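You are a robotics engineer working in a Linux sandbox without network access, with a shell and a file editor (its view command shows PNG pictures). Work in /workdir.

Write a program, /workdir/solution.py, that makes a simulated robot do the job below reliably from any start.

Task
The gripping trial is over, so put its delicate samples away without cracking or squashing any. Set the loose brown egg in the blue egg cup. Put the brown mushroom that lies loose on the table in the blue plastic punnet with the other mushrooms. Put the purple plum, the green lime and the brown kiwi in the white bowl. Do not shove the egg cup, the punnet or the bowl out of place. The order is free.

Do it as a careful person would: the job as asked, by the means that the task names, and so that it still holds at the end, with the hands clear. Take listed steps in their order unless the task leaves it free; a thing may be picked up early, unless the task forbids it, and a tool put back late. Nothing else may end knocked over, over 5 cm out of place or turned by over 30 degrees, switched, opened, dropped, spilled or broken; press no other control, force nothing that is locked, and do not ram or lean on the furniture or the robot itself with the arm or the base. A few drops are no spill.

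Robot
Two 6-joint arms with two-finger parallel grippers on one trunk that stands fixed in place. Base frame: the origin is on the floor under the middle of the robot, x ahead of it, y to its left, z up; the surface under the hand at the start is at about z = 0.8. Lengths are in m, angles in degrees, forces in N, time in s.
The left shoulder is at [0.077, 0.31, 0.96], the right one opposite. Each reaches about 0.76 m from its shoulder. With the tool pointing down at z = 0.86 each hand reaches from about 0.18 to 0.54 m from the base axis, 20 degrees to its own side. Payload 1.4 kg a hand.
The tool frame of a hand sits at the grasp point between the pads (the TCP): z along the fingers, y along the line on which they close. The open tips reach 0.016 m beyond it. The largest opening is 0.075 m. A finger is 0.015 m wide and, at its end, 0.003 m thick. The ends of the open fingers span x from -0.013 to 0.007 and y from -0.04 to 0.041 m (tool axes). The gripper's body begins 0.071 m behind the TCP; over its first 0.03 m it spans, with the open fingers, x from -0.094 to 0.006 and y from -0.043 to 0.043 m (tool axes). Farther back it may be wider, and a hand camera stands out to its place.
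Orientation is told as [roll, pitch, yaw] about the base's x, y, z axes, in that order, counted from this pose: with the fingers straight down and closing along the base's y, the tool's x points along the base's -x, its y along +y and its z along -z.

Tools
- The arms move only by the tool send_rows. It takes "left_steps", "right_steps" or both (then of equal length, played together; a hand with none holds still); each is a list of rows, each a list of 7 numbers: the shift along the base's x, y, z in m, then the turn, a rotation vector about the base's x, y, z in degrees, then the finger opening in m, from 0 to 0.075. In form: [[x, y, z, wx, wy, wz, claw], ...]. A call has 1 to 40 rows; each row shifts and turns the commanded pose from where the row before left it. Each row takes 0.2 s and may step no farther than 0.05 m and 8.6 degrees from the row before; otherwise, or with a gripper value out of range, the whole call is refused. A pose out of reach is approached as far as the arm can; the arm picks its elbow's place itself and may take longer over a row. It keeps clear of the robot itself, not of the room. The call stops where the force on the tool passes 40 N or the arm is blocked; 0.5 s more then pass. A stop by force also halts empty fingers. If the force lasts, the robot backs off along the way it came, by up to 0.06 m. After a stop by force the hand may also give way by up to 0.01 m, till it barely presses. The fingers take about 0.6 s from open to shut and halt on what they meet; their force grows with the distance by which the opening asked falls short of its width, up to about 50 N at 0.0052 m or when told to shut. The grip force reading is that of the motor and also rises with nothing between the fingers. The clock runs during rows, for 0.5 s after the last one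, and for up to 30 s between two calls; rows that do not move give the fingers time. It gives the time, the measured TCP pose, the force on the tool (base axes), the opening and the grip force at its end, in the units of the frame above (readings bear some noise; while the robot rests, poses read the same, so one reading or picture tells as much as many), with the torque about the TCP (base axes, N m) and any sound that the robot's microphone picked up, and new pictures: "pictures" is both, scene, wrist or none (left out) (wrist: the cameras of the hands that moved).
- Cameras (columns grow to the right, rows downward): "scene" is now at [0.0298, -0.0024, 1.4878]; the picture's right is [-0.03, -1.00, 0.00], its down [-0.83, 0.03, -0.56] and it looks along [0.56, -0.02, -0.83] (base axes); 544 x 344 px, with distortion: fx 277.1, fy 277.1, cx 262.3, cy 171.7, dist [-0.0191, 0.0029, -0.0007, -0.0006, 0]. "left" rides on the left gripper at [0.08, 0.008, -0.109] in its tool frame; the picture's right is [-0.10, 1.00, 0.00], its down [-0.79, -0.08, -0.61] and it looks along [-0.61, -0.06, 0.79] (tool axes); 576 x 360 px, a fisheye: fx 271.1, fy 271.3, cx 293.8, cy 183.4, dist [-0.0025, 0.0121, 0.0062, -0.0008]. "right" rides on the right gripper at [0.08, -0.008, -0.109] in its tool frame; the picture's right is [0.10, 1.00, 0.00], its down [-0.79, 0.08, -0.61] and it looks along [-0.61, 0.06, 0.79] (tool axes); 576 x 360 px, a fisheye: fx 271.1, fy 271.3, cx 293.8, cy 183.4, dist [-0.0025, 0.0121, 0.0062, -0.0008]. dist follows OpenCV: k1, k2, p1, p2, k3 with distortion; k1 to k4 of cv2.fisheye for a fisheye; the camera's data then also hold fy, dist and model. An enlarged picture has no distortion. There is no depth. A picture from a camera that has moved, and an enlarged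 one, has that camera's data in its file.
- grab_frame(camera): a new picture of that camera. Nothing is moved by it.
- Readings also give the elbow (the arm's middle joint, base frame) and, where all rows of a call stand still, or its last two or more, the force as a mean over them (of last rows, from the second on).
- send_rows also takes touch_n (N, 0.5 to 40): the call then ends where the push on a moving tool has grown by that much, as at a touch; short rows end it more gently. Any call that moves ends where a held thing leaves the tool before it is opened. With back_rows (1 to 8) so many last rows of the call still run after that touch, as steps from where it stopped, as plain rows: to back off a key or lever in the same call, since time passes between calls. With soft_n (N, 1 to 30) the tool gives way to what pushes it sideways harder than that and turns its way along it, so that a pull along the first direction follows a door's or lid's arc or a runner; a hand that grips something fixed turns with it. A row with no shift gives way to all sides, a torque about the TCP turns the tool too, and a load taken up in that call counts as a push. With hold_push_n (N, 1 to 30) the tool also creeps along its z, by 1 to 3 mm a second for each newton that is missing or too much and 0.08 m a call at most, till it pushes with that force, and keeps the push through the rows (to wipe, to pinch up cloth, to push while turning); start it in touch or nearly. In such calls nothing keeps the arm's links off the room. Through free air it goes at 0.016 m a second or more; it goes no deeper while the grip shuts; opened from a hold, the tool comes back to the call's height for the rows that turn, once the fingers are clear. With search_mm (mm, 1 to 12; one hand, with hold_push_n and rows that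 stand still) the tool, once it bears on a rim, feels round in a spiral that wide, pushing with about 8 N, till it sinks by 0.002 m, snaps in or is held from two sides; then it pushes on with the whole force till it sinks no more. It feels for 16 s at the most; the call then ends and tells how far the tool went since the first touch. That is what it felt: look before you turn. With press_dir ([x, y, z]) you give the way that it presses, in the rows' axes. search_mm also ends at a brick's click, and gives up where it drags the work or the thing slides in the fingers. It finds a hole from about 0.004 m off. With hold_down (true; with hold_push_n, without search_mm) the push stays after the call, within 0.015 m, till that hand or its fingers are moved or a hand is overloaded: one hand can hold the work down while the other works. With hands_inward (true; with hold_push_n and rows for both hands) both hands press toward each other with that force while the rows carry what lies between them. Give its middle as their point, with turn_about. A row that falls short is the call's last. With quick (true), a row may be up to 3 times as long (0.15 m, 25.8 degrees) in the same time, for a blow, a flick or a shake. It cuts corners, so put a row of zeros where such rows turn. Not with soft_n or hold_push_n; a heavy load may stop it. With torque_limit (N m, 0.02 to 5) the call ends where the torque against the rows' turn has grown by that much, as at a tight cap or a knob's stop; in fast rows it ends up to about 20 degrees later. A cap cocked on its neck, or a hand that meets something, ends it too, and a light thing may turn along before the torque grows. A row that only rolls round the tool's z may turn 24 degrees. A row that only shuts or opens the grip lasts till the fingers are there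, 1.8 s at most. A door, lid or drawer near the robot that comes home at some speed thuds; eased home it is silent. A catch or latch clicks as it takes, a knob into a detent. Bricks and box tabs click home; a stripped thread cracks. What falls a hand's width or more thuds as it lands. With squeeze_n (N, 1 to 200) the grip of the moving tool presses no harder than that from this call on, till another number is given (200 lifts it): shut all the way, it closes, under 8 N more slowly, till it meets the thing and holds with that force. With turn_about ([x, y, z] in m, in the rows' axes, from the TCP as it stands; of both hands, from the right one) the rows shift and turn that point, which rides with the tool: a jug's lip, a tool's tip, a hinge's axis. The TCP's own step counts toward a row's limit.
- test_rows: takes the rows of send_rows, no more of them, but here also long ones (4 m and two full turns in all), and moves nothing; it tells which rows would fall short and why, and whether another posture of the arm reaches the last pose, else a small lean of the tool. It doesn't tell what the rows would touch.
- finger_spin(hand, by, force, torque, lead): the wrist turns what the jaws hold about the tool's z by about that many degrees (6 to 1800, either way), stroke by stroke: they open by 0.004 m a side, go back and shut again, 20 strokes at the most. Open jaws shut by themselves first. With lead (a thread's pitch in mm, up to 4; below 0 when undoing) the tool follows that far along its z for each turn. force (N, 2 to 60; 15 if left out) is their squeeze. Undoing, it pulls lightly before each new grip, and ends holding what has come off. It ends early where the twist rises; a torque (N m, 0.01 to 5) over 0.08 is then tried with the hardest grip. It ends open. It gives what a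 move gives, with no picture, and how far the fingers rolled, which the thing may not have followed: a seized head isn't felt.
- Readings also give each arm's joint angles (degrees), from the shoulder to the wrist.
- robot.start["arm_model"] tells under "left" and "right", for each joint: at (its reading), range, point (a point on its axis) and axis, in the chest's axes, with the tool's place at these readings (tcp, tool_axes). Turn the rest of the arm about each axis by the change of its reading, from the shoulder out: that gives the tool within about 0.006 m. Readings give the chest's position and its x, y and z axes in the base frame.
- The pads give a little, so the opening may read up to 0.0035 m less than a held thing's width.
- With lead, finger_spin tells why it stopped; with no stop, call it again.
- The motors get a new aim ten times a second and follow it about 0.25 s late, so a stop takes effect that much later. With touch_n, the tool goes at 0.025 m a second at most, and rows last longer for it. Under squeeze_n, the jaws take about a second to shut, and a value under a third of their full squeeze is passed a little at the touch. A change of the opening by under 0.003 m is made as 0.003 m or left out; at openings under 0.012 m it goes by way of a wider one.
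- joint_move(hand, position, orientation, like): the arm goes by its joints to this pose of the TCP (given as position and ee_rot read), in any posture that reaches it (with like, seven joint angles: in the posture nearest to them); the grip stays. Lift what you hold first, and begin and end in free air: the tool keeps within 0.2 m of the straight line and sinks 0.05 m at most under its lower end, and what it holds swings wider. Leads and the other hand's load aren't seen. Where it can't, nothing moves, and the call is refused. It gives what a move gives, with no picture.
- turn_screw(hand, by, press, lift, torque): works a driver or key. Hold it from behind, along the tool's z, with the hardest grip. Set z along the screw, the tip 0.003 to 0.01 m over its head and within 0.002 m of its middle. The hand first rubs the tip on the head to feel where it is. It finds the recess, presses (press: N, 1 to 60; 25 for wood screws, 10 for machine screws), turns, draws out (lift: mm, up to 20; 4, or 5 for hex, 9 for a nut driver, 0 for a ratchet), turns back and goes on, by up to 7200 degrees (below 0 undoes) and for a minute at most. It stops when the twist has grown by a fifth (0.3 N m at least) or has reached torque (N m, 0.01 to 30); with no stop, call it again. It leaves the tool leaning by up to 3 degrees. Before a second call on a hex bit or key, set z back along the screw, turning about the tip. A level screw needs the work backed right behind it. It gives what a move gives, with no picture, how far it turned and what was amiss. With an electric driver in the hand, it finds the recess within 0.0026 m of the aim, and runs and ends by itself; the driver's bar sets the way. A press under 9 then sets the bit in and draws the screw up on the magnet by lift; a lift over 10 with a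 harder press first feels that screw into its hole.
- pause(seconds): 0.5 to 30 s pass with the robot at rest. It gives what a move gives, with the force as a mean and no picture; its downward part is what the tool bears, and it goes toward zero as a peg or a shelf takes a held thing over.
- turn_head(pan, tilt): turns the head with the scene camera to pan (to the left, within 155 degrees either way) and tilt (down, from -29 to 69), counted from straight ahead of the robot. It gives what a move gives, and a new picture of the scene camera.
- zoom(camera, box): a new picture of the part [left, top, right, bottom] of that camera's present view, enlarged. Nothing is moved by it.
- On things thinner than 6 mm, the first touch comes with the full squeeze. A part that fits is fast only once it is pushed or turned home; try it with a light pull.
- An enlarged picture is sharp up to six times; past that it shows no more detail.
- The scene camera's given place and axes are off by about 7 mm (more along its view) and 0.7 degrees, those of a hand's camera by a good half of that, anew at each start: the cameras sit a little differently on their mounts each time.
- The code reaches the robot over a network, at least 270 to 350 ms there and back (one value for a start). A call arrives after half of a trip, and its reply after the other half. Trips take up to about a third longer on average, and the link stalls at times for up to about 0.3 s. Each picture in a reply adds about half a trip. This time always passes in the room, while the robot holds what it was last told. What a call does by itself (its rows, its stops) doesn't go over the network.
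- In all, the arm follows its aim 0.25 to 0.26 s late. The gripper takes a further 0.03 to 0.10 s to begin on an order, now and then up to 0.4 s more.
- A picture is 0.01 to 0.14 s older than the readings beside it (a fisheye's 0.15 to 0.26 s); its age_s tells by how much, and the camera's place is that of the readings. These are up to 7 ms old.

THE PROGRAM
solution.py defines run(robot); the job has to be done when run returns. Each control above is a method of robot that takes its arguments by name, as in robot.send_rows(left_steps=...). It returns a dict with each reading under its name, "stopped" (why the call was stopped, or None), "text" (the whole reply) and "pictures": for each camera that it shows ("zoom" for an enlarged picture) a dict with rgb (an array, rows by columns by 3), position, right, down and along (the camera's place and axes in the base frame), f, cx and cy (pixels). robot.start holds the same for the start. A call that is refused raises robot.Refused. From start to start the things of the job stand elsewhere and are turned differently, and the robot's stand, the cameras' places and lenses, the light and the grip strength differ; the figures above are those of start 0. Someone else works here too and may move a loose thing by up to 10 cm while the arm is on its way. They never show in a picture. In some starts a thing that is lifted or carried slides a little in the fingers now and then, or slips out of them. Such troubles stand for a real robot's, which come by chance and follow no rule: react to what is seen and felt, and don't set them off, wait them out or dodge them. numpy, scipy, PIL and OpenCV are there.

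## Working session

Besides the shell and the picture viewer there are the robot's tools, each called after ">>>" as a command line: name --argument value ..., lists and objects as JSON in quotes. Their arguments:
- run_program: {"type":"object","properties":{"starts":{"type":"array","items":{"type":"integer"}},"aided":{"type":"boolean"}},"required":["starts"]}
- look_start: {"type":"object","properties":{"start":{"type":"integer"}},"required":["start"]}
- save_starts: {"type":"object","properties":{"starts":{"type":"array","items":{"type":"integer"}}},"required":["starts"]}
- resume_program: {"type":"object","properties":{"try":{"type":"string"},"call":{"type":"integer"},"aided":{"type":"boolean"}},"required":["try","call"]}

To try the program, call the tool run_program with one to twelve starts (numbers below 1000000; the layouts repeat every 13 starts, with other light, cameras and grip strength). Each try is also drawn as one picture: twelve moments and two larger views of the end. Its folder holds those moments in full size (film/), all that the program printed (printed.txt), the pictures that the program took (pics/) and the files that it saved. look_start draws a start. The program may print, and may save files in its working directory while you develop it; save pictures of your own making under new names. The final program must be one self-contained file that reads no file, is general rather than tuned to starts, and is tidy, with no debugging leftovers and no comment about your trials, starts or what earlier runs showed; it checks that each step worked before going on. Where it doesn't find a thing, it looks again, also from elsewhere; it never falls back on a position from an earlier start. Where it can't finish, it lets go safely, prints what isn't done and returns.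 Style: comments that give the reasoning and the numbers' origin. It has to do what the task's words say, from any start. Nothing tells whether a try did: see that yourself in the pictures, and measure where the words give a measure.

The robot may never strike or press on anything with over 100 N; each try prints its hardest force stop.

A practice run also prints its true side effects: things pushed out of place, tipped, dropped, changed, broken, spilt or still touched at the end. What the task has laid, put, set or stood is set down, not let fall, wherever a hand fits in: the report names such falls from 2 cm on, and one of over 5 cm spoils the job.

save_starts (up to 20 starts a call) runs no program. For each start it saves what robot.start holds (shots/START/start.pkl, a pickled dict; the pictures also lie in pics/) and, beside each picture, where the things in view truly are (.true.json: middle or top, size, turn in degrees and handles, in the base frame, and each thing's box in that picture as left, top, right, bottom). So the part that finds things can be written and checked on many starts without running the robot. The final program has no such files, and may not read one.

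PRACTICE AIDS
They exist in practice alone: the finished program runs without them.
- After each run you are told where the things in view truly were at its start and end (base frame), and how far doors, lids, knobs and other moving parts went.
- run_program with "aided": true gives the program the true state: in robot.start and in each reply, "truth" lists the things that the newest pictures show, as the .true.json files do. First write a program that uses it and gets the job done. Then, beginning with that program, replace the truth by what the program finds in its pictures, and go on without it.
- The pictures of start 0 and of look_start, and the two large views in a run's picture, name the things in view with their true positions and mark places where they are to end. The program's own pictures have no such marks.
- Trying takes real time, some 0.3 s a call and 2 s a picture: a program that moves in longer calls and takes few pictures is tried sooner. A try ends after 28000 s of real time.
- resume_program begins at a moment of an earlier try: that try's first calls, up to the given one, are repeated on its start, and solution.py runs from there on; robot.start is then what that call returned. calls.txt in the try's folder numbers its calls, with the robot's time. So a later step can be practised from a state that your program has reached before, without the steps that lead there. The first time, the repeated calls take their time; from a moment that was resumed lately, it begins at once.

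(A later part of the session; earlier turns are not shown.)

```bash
        """Split a mask into round lumps of at least this radius in pixels, also where they touch.

        Each lump grows from the deepest point that is left.
        """
        mask = cleaned(mask, self.f / 300)
        labels, _ = ndimage.label(mask)
        left = gap_to(~np.pad(mask, 1))[1:-1, 1:-1].copy()
        v, u = np.indices(self.size, np.float32)
        seeds = []
        while len(seeds) < 24 and left.max() >= least:
            row, column = np.unravel_index(left.argmax(), self.size)
            radius, own = float(left[row, column]), labels == labels[row, column]
            gap = np.hypot(u - column, v - row) - radius
            left[own & (gap < 0.2 * radius + 0.6 * left)] = 0
            seeds.append((np.where(own & (gap < 0.8 * radius), gap, np.inf), np.array([column, row]), radius))
        nearest = np.min([gap for gap, _, _ in seeds] + [np.full(self.size, 1e9)], 0)
        return [Lump(gap == nearest, middle, radius) for gap, middle, radius in seeds]

    def tint_misfit(self, mask, name):
        """How unlike the named thing's colour a lump is, in squared standard deviations."""
        tint = np.array([np.median(channel[mask]) for channel in (self.light, self.red, self.yellow)])
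        return float((((tint - TINT[name]) / TINT_SPREAD[name]) ** 2).sum())

    def outline(self, mask, hidden=False):
        """The mask's true edge: not where the hand, the frame or something hidden cuts it, nor its dents."""
        if mask.sum() < 20:
            return None
        contours, _ = cv2.findContours(mask.astype(np.uint8), cv2.RETR_EXTERNAL, cv2.CHAIN_APPROX_NONE)
        edge = np.vstack(contours)[:, 0]
        # The edge runs half a pixel outside the middles of the mask's last pixels.
        rays = self.rays(edge + 0.5 * unit(edge - edge.mean(0) + 1e-6))
        convex = graze(rays, rays)[0] > -2.0 / self.f
        cut = gap_to(np.pad((self.hand | hidden)[1:-1, 1:-1], 1, constant_values=True)) <= 2 + self.f / 110
        kept = convex & ~cut[edge[:, 1], edge[:, 0]]
        count = round(80 * kept.mean())
        if count < 12:
            return None
        return Outline(self.origin, rays[kept][np.linspace(0, kept.sum() - 1, count).astype(int)], self.blur / self.f)


def assign(costs, limit):
    """The cheapest pairing of rows with columns, as {row: column}; no pair may cost more than the limit."""
    costs = np.array(costs, float)
    if not costs.size:
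        return {}
    pairs = zip(*linear_sum_assignment(np.minimum(costs, limit)))
    return {row: column for row, column in pairs if costs[row, column] < limit}


def recognise(picture, things, gate):
    """Outlines of those things that show within `gate` metres of where they are expected, by name."""
    things = [thing for thing in things if picture.shows(thing.points(SPARSE)).mean() > 0.2]
    distance = {thing.name: length(thing.position - picture.origin) for thing in things}
    masks = {}

    round_ones = [thing for thing in things if thing.name in TINT]
    if round_ones:
        radii = [picture.scale(thing.position) * np.median(RADII[thing.name]) for thing in round_ones]
        lumps = picture.lumps(picture.produce(), max(3, 0.45 * min(radii)))
        # Besides its colour and place, a lump's size tells; a half hidden one may look much smaller.
        costs = [[picture.tint_misfit(lump.mask, thing.name) / 4
                  + 9 * (length(lump.middle - picture.pixels(thing.position)) / picture.scale(thing.position)
                         / gate) ** 2
                  + (np.log(lump.radius / radius) / (0.15 if lump.radius > radius else 0.3)) ** 2
                  for lump in lumps] for thing, radius in zip(round_ones, radii)]
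        masks = {round_ones[i].name: lumps[j].mask for i, j in assign(costs, 16).items()}

    # Cup and punnet share one colour: each blue pixel goes to the one that is expected nearer to it.
    vessels = {thing.name: thing for thing in things if thing.name in VESSELS}
    gaps = {name: gap_to(picture.cover(thing.points(COLOURED))) / picture.scale(thing.position)
            for name, thing in vessels.items()}
    blue = cleaned(picture.blue(), picture.f / 300)
    for name, gap in gaps.items():
        if name != BOWL:
            nearest = np.min([gaps[other] for other in gaps if other != BOWL], 0)
            masks[name] = main_parts(blue & (gap == nearest) & (gap < gate), 0.15)
        elif picture.origin[2] > TABLE + 0.13:   # from lower down the white wall is behind it
            masks[name] = main_parts(cleaned(picture.white(), picture.f / 300) & (gap < gate), 0.15)

    outlines = {}
    for name, mask in masks.items():
        if name in (CUP, PUNNET):
            hidden = blue & ~mask
        else:
            hidden = np.any([masks[other] for other in masks if distance[other] < distance[name]]
                            + [np.zeros_like(mask)], 0)
        if name != FILLING and (outline := picture.outline(mask, hidden)):
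            outlines[name] = outline
    return outlines


def graze(rays, body):
    """How far each ray passes outside the silhouette of a convex body (points told from the rays' origin).

    Also gives the silhouette's outward normal and the point on the ray there.
    """
    middle = unit(body.mean(0))
    across = unit(np.cross(middle, np.eye(3)[np.abs(middle).argmin()]))
    flat = body @ np.stack([across, np.cross(middle, across)], 1) / np.maximum(body @ middle, 1e-3)[:, None]
    first = body[cv2.convexHull(flat.astype(np.float32), returnPoints=False)[:, 0]]
    second = np.roll(first, -1, 0)
    normals = unit(np.cross(second, first) + 1e-15)
    side = (rays @ normals.T).argmax(1)
    first, second, normals = first[side], second[side], normals[side]
    before, after = length(np.cross(rays, first)), length(np.cross(rays, second))
    depth = (length(first) * after + length(second) * before + 1e-12) / (before + after + 1e-12)
    return depth * (rays * normals).sum(1), normals, depth[:, None] * rays


@dataclass
class Fit:
    things: list
    misses: list          # for each thing, the median miss of its newest outline (m)
    shift: np.ndarray     # how the camera had to be moved
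    twist: np.ndarray     # and turned about the pivot
    cost: float


def fit(things, spreads, pivot=np.zeros(3), camera_spread=np.zeros(6)):
    """Move and turn things, and the camera, until their shapes fill their outlines (robust Gauss-Newton).

    A spread says how far a guess may be off along and about the base's axes (m, radians).  The newest
    outlines are all from the one camera.  Older ones may be offset, so they only tell how a thing is turned.
    """
    # Each row of unknowns is a shift, a turn and a swell: an edge may be found a little outside or inside.
    rows = [[*camera_spread, 0.0]] + [[*spread, 0.0] for spread in spreads]
    links = []
    for i, thing in enumerate(things, 1):
        for age, outline in enumerate(thing.outlines):
            noise = 0.0003 + 0.7 * outline.blur * length(thing.position - outline.origin)
            links.append((i, len(rows) if age else 0, len(rows), outline, noise))
            rows.append([0.015 * bool(age)] * 3 + [0.0] * 3 + [noise])
    spread = np.array(rows)
    x = np.zeros_like(spread)   # in units of the spreads

    def posed(i, change):
        thing = things[i - 1]
        return replace(thing, position=thing.position + change[i, :3], axes=turn(change[i, 3:6]) @ thing.axes)

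    for coarse in [*np.geomspace(0.012, 0.0005, 14), 0, 0, 0, 0]:
        change = x * spread
        slopes, misses, weights, medians, cost = [], [], [], [], 0.0
        for i, camera, own, outline, noise in links:
            thing, twist, centre = posed(i, change), turn(change[camera, 3:6]), pivot + change[camera, :3]
            origin = centre + twist @ (outline.origin - pivot)
            miss, normal, place = graze(outline.rays @ twist.T, thing.points(COLOURED) - origin)
            miss = miss - change[own, 6]
            slope = np.zeros((len(miss), *x.shape))
            slope[:, i, :6] = -np.hstack([normal, np.cross(origin + place - thing.position, normal)])
            slope[:, camera, :6] = np.hstack([normal, np.cross(origin + place - centre, normal)])
            slope[:, own, 6] = -1
            # Cauchy's loss lets stray parts of an edge go; about five neighbouring rays share one error.
            tolerance = max(coarse, noise)
            stray = 1 + (miss / (1.5 * tolerance)) ** 2
            slopes.append((slope * spread).reshape(len(miss), -1))
            misses.append(miss)
            weights.append(1 / (5 * tolerance ** 2 * stray))
            cost += 1.5 ** 2 / 5 * np.log(stray).sum()
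            if camera == 0:
                medians.append(float(np.median(np.abs(miss))))
        # The same loss on the things' places lets one go that has been moved, rather than the camera.
        trust = np.ones_like(x)
        trust[1:len(things) + 1, :2] = 1 / (1 + (x[1:len(things) + 1, :2] ** 2).sum(1, keepdims=True) / 4)
        slope, miss, weight = np.vstack(slopes), np.concatenate(misses), np.concatenate(weights)
        normal_matrix = slope.T @ (weight[:, None] * slope) + np.diag(trust.ravel())
        x -= np.linalg.solve(normal_matrix, slope.T @ (weight * miss) + (trust * x).ravel()).reshape(x.shape)
    change = x * spread
    return Fit([posed(i + 1, change) for i in range(len(things))], medians, change[0, :3], turn(change[0, 3:6]),
               cost + (trust * x ** 2).sum())


def resting_spread(name, across):
    """Spread of a thing that rests on the table: it can slide, and swing round unless it is round."""
    swing = {CUP: 0.0, BOWL: 0.0, MUSHROOM: 0.0, PUNNET: 0.08}.get(name, 0.4)
    tip = 0.0 if name in VESSELS else 0.1
    return np.array([across, across, 0.0003 if name in VESSELS else 0.001, tip, tip, swing])


def best_lie(thing, across):
    """Fit a thing from each way that it can lie on the table, and return the best Fit."""
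    level = [(heading, 0, 0.0) for heading in range(0, 180, 45)]
    lies = {KIWI: level, LIME: level, PUNNET: [(heading, 0, 0.0) for heading in range(0, 180, 15)],
            # An egg lies with its thin end dipping by about 10 degrees, unless it leans on something.
            EGG: [(heading, dip, doubt) for heading in range(0, 360, 45)
                  for dip, doubt in ((10, 0.0), (45, 6.0), (-40, 6.0))],
            PLUM: [(0, 0, 0.0)] + [(heading, 90, 4.0) for heading in range(0, 180, 45)],
            MUSHROOM: [(0, 0, 0.0)] + [(heading, 65, 6.0) for heading in range(0, 360, 45)]}
    fits = []
    for heading, dip, doubt in lies.get(thing.name, [(0, 0, 0.0)]):
        axes = Rotation.from_euler("ZY", [heading, dip], degrees=True).as_matrix()
        height = TABLE - (SPARSE[thing.name] @ axes[2]).min()
        spread = resting_spread(thing.name, across)
        if doubt:
            spread[2:] = 0.002, 0.3, 0.3, 0.4
        result = fit([replace(thing, position=np.array([*thing.position[:2], height]), axes=axes)], [spread])
        fits.append(replace(result, cost=result.cost + doubt))
    return min(fits, key=lambda result: result.cost)


def camera_mount(picture, arm):
    """How far a hand camera sits from its given place (tool axes), found from the fingers' outlines.

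    The score is the contrast across the expected outline: the fingers are darker than their background.
    """
    def contrast(shifts):
        total = -0.01 * ((shifts / 0.004) ** 2).sum(1)   # the mounts vary by about 4 mm
        for side in (1, -1):
            _, outer, inner, _ = finger_edges(arm.opening, side, 0.003, FINGER[:4])
            rim = np.vstack([outer[::-1], resample([(FINGER_FRONT, *inner[0, 1:]), inner[0]], 0.003)[:-1], inner])
            pixels = picture.pixels(arm.position + (rim - shifts[:, None]) @ arm.axes.T)
            outward = unit(np.gradient(pixels, axis=1)[..., ::-1] * [-side, side])
            outside, inside = (ndimage.map_coordinates(picture.light, (pixels + way * outward).T[::-1], order=1)
                               for way in (1.5, -1.5))
            total = total + np.tanh((outside - inside) / 0.6).mean(0) / 2
        return total

    best = np.zeros(3)
    for step, reach in ((0.0015, 8), (0.0005, 3), (0.0002, 2)):
        shifts = best + step * (np.indices([2 * reach + 1] * 3).reshape(3, -1).T - reach)
        best = shifts[contrast(shifts).argmax()]
    return best
E
cat > src/c_arm.py <<'E'


# ---------------------------------------------------------------------------------------------------
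# Moving
# ---------------------------------------------------------------------------------------------------

ROW_TIME = 0.2
FAST, CARRY, SLOW = 0.20, 0.11, 0.05   # top speeds in m/s: empty, loaded, and close to things
TURN_RATE = 190                        # degrees that count as one metre; keeps FAST rows under 8.6 degrees
SQUEEZE = 4.0                          # N: holds the kiwi's weight several times over, and soft food dents at 7
TILT_DOUBT = 0.07                      # radians by which the hand may be turned unnoticed, about the TCP


class Kinematics:
    """Closed-form joints of an arm: a turn, three parallel hinges, a sideways hinge and a roll."""

    def __init__(self, model, chest):
        point, axis = np.array(model["point"]) + chest, np.array(model["axis"])
        wrist = point[6] + axis[6] * ((point[5] - point[6]) @ axis[6])
        self.base = np.array([*point[0, :2], point[1, 2]])
        self.offset = length(point[1, :2] - point[0, :2])
        self.upper, self.fore = length(point[3] - point[1]), length(point[4] - point[3])
        self.neck = length(wrist - point[4])
        self.tool = np.array(model["tool_axes"]) @ (np.array(model["tcp"]) + chest - wrist)
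        # The elbow's reading where the arm is stretched.
        self.kink = model["at"][3] - np.degrees(np.arccos(unit(point[3] - point[1]) @ unit(point[4] - point[3])))
        # An elbow bent by 20 degrees leaves 8 mm of reach to spare; the turn is kept to the front.
        low, high = np.array(model["range"], float).T
        self.low = np.array([-100, low[1], self.kink + 20, low[4], low[5] - 90, low[6]])
        self.high = np.array([100, high[1], high[3], high[4], high[5] - 90, high[6]])

    def joints(self, position, axes):
        wrist = position - axes @ self.tool - self.base
        swing = np.arctan2(wrist[..., 1], wrist[..., 0])
        out = np.stack([np.cos(swing), np.sin(swing), 0 * swing], -1)
        x, z = axes[..., 0], axes[..., 2]
        side = np.arcsin(np.clip((z * np.cross(UP, out)).sum(-1), -1, 1))
        lean = np.arctan2((z * out).sum(-1), z[..., 2]) % (2 * np.pi)
        far = length(wrist[..., :2]) - self.offset - self.neck * np.sin(lean)
        high = wrist[..., 2] - self.neck * np.cos(lean)
        cosine = (far ** 2 + high ** 2 - self.upper ** 2 - self.fore ** 2) / (2 * self.upper * self.fore)
        bend = np.arccos(np.clip(cosine, -1, 1))
        shoulder = np.arctan2(far, high) - np.arctan2(self.fore * np.sin(bend), self.upper + self.fore * np.cos(bend))
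        unrolled = np.cos(lean)[..., None] * out - np.sin(lean)[..., None] * UP
        roll = np.arctan2((x * np.cross(z, unrolled)).sum(-1), (x * unrolled).sum(-1))
        elbow = bend + np.radians(self.kink)
        return np.degrees(np.stack([swing, shoulder, elbow, lean - shoulder - elbow, side, roll], -1))

    def poses(self, joints):
        swing, shoulder, elbow, pitch, side, roll = np.radians(joints).T[..., None]
        out = np.hstack([np.cos(swing), np.sin(swing), 0 * swing])

        def leaning(angle):
            return np.sin(angle) * out + np.cos(angle) * UP

        lean = shoulder + elbow + pitch
        wrist = (self.base + self.offset * out + self.upper * leaning(shoulder)
                 + self.fore * leaning(shoulder + elbow - np.radians(self.kink)) + self.neck * leaning(lean))
        z, unrolled = np.cos(side) * leaning(lean) + np.sin(side) * np.cross(UP, out), leaning(lean + np.pi / 2)
        x = np.cos(roll) * unrolled + np.sin(roll) * np.cross(z, unrolled)
        axes = np.stack([x, np.cross(z, x), z], -1)
        return wrist + axes @ self.tool, axes


class Arm:
    """One arm.  `position` and `axes` are where the tool is believed to be: the readings, corrected by
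    the `shift` and `twist` that its camera has last found."""

    def __init__(self, robot, side):
        self.robot, self.side, self.sign = robot, side, 1 if side == "left" else -1
        self.kinematics = Kinematics(robot.start["arm_model"][side], np.array(robot.start["chest position"]))
        self.shift, self.twist, self.mount = np.zeros(3), np.eye(3), np.zeros(3)
        self.located_at = None   # the reading at which shift and twist were found
        self.claw = OPEN
        self.held = None         # the Thing between the fingers, in the tool frame
        self.parked = False
        self.read(robot.start)
        picture = Picture(robot.start["pictures"][side], arm=self)
        self.mount, self.wood = camera_mount(picture, self), picture.wood

    def read(self, reply):
        self.read_position = np.array(reply[f"{self.side}_position"])
        self.read_axes = Rotation.from_euler("xyz", reply[f"{self.side}_ee_rot"], degrees=True).as_matrix() @ DOWN
        self.opening = reply[f"{self.side}_opening"]

    @property
    def position(self):
        return self.read_position + self.shift

    @property
    def axes(self):
        return self.twist @ self.read_axes

    def joints(self, position, axes):
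        return self.kinematics.joints(position - self.shift, self.twist.T @ axes)

    def slack(self, position, axes):
        """Degrees that the tightest joint has left at these poses."""
        joints = self.joints(position, axes)
        return np.minimum(joints - self.kinematics.low, self.kinematics.high - joints).min(-1)

    def doubt(self):
        """Spread of the believed pose.  It grows on the way from where the camera last found the hand, up to
        the scene camera's error plus the arm's (12 mm), and the task's 2 to 6 degrees."""
        share = 1.0
        if self.located_at is not None:
            position, axes = self.located_at
            way = length(self.read_position - position) + length(turn_between(axes, self.read_axes)) / TURN_RATE
            share = min(0.7, 0.2 + way)
        return share * np.array([0.012, 0.012, 0.008, 0.06, 0.06, 0.06])

    def shape(self):
        """Points of the hand and of what it holds, in the tool frame."""
        hand = hand_shape(self.opening)
        return hand if self.held is None else np.vstack([hand, self.held.points(SPARSE)])

    def send(self, rows, **options):
        for first in range(0, len(rows), 40):
            steps = [[*map(float, row), float(self.claw)] for row in rows[first:first + 40]]
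            self.parked = False
            reply = self.robot.send_rows(**{f"{self.side}_steps": steps}, **options)
            self.read(reply)
            # Every sample is over 35 mm thick, so fingers that are closer than 25 mm have lost it.
            if self.held is not None and self.opening < 0.025:
                name, self.held = self.held.name, None
                raise Setback(f"the {name} slipped out of the fingers")
            if reply["stopped"]:
                raise Setback(f"the {self.side} arm stopped: {reply['stopped']}")

    def follow(self, positions, axes, speed):
        """Go along a finely sampled path from the present pose, easing in and out.

        The rows are steps from the pose that is read, so the droop of the soft joints drops out.
        """
        way = np.maximum(length(np.diff(positions, axis=0)), length(turn_between(axes[:-1], axes[1:])) / TURN_RATE)
        way = np.concatenate([[0], np.cumsum(way + 1e-9)])
        t = np.linspace(0, 1, 2 + int(1.5 * way[-1] / (speed * ROW_TIME)))   # the easing peaks at 1.5 times the mean
        picks = np.interp(t * t * (3 - 2 * t) * way[-1], way, np.arange(len(way))).round().astype(int)
        positions, axes = positions[picks], self.twist.T @ axes[picks]
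        self.send(np.hstack([np.diff(positions, axis=0), turn_between(axes[:-1], axes[1:])]))

    def line(self, position, axes=None, speed=SLOW):
        t = np.linspace(0, 1, 400)[:, None]
        turning = turn_between(self.axes, self.axes if axes is None else axes)
        self.follow(self.position + t * (position - self.position),
                    Rotation.from_rotvec(t * turning, degrees=True).as_matrix() @ self.axes, speed)

    def settle(self, position, axes, within):
        """Go to a nearby pose, and make up for what the joints' friction leaves of the way."""
        self.line(position, axes)
        for _ in range(3):
            if length(position - self.position) < within:
                return
            self.line(position)
        if length(position - self.position) > 0.008:
            raise Setback(f"the {self.side} hand does not get to its place")

    def height_over(self, level, axes):
        """The TCP's height at which all of the hand and its load stays above a level."""
        shape = self.shape()
        return level - (axes[..., 2, :] @ shape.T - TILT_DOUBT * length(shape)).min(-1)

    def rise(self, level):
        missing = self.height_over(level, self.axes) - self.position[2]
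        if missing > 0.008:
            self.line(self.position + missing * UP, speed=CARRY if self.held is None else SLOW)

    def travel(self, position, axes, level):
        """Go to a far pose by the joints, so that it stays in reach, and pass over all that is below the level."""
        self.rise(level)
        start, goal = self.joints(self.position, self.axes), self.joints(position, axes)
        positions, turned = self.kinematics.poses(np.linspace(start, goal, 800))
        positions, turned = positions + self.shift, self.twist @ turned
        lift = np.maximum(self.height_over(level, turned) - positions[:, 2], 0)
        positions[:, 2] += np.maximum(lift - np.linspace(lift[0], lift[-1], len(lift)), 0)
        self.follow(positions, turned, FAST if self.held is None else CARRY)

    def park(self, level):
        """Swing out to the side, where the arm hides nothing of the table from the head."""
        if not self.parked:
            self.travel(np.array([0.25, 0.6 * self.sign, 0.98]), orientations([50 * self.sign], [0])[0], level)
            self.parked = True

    def fingers(self, claw):
        self.claw = claw
        self.send(np.zeros((1, 6)), squeeze_n=SQUEEZE)
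E
cat > src/d_plan.py <<'E'


# ---------------------------------------------------------------------------------------------------
# Choosing poses.  Costs have no unit: 1 is a slight drawback, 10 a serious one.
# ---------------------------------------------------------------------------------------------------

PAD_X = -0.002       # tool x of the middle of the pads
APPROACH_PLAY = 0.022   # by how much the fingers are wider than a thing on the way down to it
RELEASE_PLAY = 0.010    # and after letting go
SET_GAP = 0.003         # a thing is let go this far over its seat: about the error of the hand camera


class Terrain:
    """Distance to the nearest thing, on a grid round a place.  Things count as solid down to the table,
    so from a pose that is clear the hand can always go straight up."""
    CELL, HALF, LEVELS, FAR = 0.002, 115, 66, 15

    def __init__(self, things, middle):
        self.corner = np.array([*(middle[:2] - self.HALF * self.CELL), TABLE])
        tops = np.full((2 * self.HALF + 1,) * 2, -1, np.float32)
        for thing in things:
            cells = (thing.points(DENSE) - self.corner) / self.CELL
            cells = cells[((cells[:, :2] > 0) & (cells[:, :2] < 2 * self.HALF)).all(1)]
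            np.maximum.at(tops, tuple(cells[:, :2].round().astype(int).T), cells[:, 2])
        tops = cv2.morphologyEx(tops, cv2.MORPH_CLOSE, np.ones((2, 2)), anchor=(0, 0)) if False else tops
        flat = np.minimum([gap_to(tops > level - 0.5) for level in range(self.LEVELS)], self.FAR) ** 2
        field = flat.copy()
        for down in range(1, self.FAR):
            field[down:] = np.minimum(field[down:], flat[:-down] + down ** 2)
        self.field = np.moveaxis(np.sqrt(field), 0, 2) * self.CELL

    def distance(self, points):
        cells = np.clip(((points - self.corner) / self.CELL + 0.5).astype(int), 0, np.array(self.field.shape) - 1)
        return self.field[cells[..., 0], cells[..., 1], cells[..., 2]]

    def room(self, positions, axes, shape, doubt=TILT_DOUBT):
        """For each pose of a shape: the room left to the nearest thing and to the table."""
        points = positions[:, None] + shape @ np.swapaxes(axes, 1, 2)
        margin = doubt * length(shape)
        return (self.distance(points) - margin).min(1), (points[..., 2] - TABLE - margin).min(1)


@dataclass
class Poses:
    """Candidate poses of the tool with their costs."""
    positions: np.ndarray
    axes: np.ndarray
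    costs: np.ndarray

    def where(self, kept):
        return Poses(self.positions[kept], self.axes[kept], self.costs[kept])

    def best(self, purpose):
        if not np.isfinite(self.costs).any():
            raise Setback(f"no clear pose {purpose}")
        i = self.costs.argmin()
        return self.positions[i], self.axes[i]

    def least(self):
        return self.costs.min(initial=np.inf)


def reach_cost(arm, positions, axes):
    """Poses near a joint's limit are poor, since the hand's error has yet to be made up for."""
    slack = np.minimum(arm.slack(positions, axes), arm.slack(positions + 0.07 * UP, axes) + 5)
    return np.where(slack > 2, 8 * np.exp(-slack / 7), np.inf)


def width_of(thing, axes):
    return np.ptp(axes[..., 1] @ thing.points(SPARSE).T, axis=-1)


def approach_opening(thing):
    return min(OPEN, 2 * RADII[thing.name][1] + APPROACH_PLAY)


def grasps(arm, thing, terrain):
    """Ways to take a thing across its narrow side."""
    axes = orientations(np.arange(-180, 180, 5), np.arange(-45, 56, 5), np.arange(-21, 22, 7))
    # Between flat pads an oval thing swings to its narrow side; that is slight below 1.5 mm of excess.
    excess = np.maximum(width_of(thing, axes) - 2 * RADII[thing.name][1], 0)
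    if thing.name in (EGG, KIWI, LIME):
        excess = 2 * (RADII[thing.name][0] - RADII[thing.name][1]) * (axes[:, :, 1] @ thing.axes[:, 0]) ** 2
    costs = excess / 0.0008 + (axes[:, 2, 1] / 0.18) ** 2 + ((axes[:, 2, 0] + 0.2) / 0.55) ** 2
    # The pads end 16 mm beyond the TCP; the thing's middle has to lie well within them.
    depths = np.array([0.001, 0.004, 0.007])
    seats = np.column_stack([np.full(3, PAD_X), np.zeros(3), depths])
    poses = Poses((thing.position - np.einsum("nij,kj->nki", axes, seats)).reshape(-1, 3), np.repeat(axes, 3, 0),
                  (costs[:, None] + (depths / 0.007) ** 2).ravel()).where(np.repeat(excess < 0.004, 3))
    poses.costs += reach_cost(arm, poses.positions, poses.axes)
    poses = poses.where(np.isfinite(poses.costs))
    beside, below = terrain.room(poses.positions, poses.axes, hand_shape(approach_opening(thing)))
    poses.costs += 10 * np.exp(-beside / 0.004) + 5 * np.exp(-below / 0.003)
    return poses.where((beside > 0.001) & (below > 0.0005))


def placings(arm, held, spots, axes, costs, terrain):
    """Ways to set a held thing (tool frame) down: each spot with each orientation, as low as all stays clear.

    `costs` is a table of spots by orientations.
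    """
    positions = spots[:, None] - axes @ held.position
    poses = Poses(positions.reshape(-1, 3), np.tile(axes, (len(spots), 1, 1)), costs.ravel())
    poses.costs = poses.costs + reach_cost(arm, poses.positions + 0.02 * UP, poses.axes)
    poses = poses.where(np.isfinite(poses.costs))
    hand, load = hand_shape(width_of(held, np.eye(3)) + RELEASE_PLAY), held.points(SPARSE)
    lift = np.full(len(poses.costs), 0.064)
    for step in 0.032 / 2 ** np.arange(6):   # halving down to 1 mm
        positions = poses.positions + (lift - step)[:, None] * UP
        clear = np.minimum(*terrain.room(positions, poses.axes, load, 0.0)) >= SET_GAP
        clear[clear] = np.minimum(*terrain.room(positions[clear], poses.axes[clear], hand)) >= 0.002
        lift -= step * clear
    poses.positions = poses.positions + lift[:, None] * UP
    beside, below = terrain.room(poses.positions, poses.axes, hand)
    poses.costs += lift / 0.003 + 2 * np.exp(-beside / 0.005) + 10 * np.exp(-below / 0.008)
    return poses.where(lift < 0.05)


def grid(half_x, half_y, step):
    x, y = np.meshgrid(np.arange(-half_x, half_x + 1e-6, step), np.arange(-half_y, half_y + 1e-6, step))
    return np.column_stack([x.ravel(), y.ravel(), np.zeros(x.size)])


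def bearing(arm, point):
    """Heading in degrees from the shoulder to a point."""
    way = point - arm.kinematics.base
    return np.degrees(np.arctan2(way[1], way[0]))


def egg_tilt_cost(cosine):
    """An egg that leans by up to 15 degrees still goes into the cup; beyond 30 it would stay on the rim."""
    tilt = np.degrees(np.arccos(np.minimum(np.abs(cosine), 1)))
    return np.where(tilt < 28, (tilt / 8) ** 2, np.inf)


def cup_orientations(arm, cup):
    return orientations(bearing(arm, cup.position) + np.arange(-130, 131, 10), np.arange(-70, 71, 4), (-10, 0, 10))


def placings_in(arm, held, vessel, contents, terrain):
    """Ways to set a held thing down in its vessel."""
    heading = bearing(arm, vessel.position)
    if vessel.name == CUP:
        axes = cup_orientations(arm, vessel)
        spots = np.array([[0, 0, PROFILE[CUP][-1][1] + RADII[EGG][0]]])
        costs = egg_tilt_cost(axes[:, 2] @ held.axes[:, 0])[None]
    else:
        axes = orientations(heading + np.arange(-75, 76, 15), np.arange(4, 53, 8))
        if vessel.name == BOWL:
            spots = grid(0.042, 0.042, 0.006)
            spots = spots[length(spots) < 0.046]
            # Three fruits fit side by side on a ring of 28 mm; one in the middle would block the others.
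            costs = (2 - len(contents)) * ((length(spots) - 0.028) / 0.008)[:, None] ** 2 / 2
            spots = spots + (PROFILE[BOWL][-1][1] + 0.021) * UP
        else:
            spots = grid(*(np.array(PUNNET_CORE) - 0.020), 0.005) + 0.023 * UP
            # The mushroom is kept about upright, so that it does not tumble against the others.
            costs = np.zeros((len(spots), 1)) + 20 * (1 - np.abs(axes[:, 2] @ held.axes[:, 2]))
        costs = costs + 0.5 * (1 + axes[:, :, 0] @ [np.cos(np.radians(heading)), np.sin(np.radians(heading)), 0])
    return placings(arm, held, vessel.position + spots @ vessel.axes.T, axes, costs, terrain)


def egg_grasps(arm, egg, cup, terrain, cup_terrain):
    """Grasps of the egg, each charged with the cost of standing it upright in the cup afterwards."""
    poses = grasps(arm, egg, terrain)
    axes = cup_orientations(arm, cup)
    seat = cup.position + (PROFILE[CUP][-1][1] + RADII[EGG][0]) * UP
    # A ball stands in for the egg here, since it is not yet known how the egg will lie in the hand.
    ends = placings(arm, Thing(FILLING, np.array([PAD_X, 0, 0.005])), seat[None], axes, np.zeros(len(axes)),
                    cup_terrain)
    along = unit(egg.axes[:, 0] @ poses.axes * [1, 0, 1])
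    poses.costs += (egg_tilt_cost(along @ ends.axes[:, 2].T) + ends.costs).min(1, initial=np.inf)
    return poses
E
sed -i '/if False else tops/d' src/d_plan.py
cd dev; cat > t.py <<'E'
from lib import *
from pnp import NM
class R: 
    def __init__(s,k): s.start=pickle.load(open(f'/workdir/shots/{k}/start.pkl','rb'))
S=[]
t=time.time()
for k in range(8):
    for h in('left','right'):
        a=Arm(R(k),h);S.append(a.mount)
        q=a.joints(a.position,a.axes);P,A=a.kinematics.poses(q[None]);assert length(P[0]-a.position)<1e-6 and np.abs(A[0]-a.axes).max()<1e-6
print(np.array(S).T*1000,(time.time()-t)/16,a.kinematics.low,a.kinematics.high,len(hand_shape(.07)),{k:len(v) for k,v in COLOURED.items()},{k:len(v) for k,v in SPARSE.items()})
E
python t.py
```

```text
[[  5.8  -6.   -1.7   3.8   2.5   5.5  -4.7  -1.5  -0.3   0.    0.7   3.  -11.5  -6.3  -3.8   0.5]
 [  3.3   1.7   2.8   3.   -0.7  -3.5   1.8  -3.2  -0.5  -0.7   3.   -2.7  -0.5  -1.    0.5   5. ]
 [ -0.6   2.3   1.4  -2.3  -1.7  -5.5   4.9   3.3  -1.7   1.   -2.2  -1.   10.3   3.8   5.8  -1.5]] 0.09795258939266205 [-100.   -88.    33.8  -88.   -88.  -118. ] [100. 118. 175.  88.  88. 118.] 252 {'egg': 1142, 'mushroom': 1303, 'plum': 1174, 'lime': 1324, 'kiwi': 1502, 'mushroom in the punnet': 831, 'egg cup': 2773, 'bowl': 2168, 'punnet': 1528} {'egg': 145, 'mushroom': 196, 'plum': 149, 'lime': 168, 'kiwi': 191, 'mushroom in the punnet': 106, 'egg cup': 581, 'bowl': 1766, 'punnet': 1528}
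```

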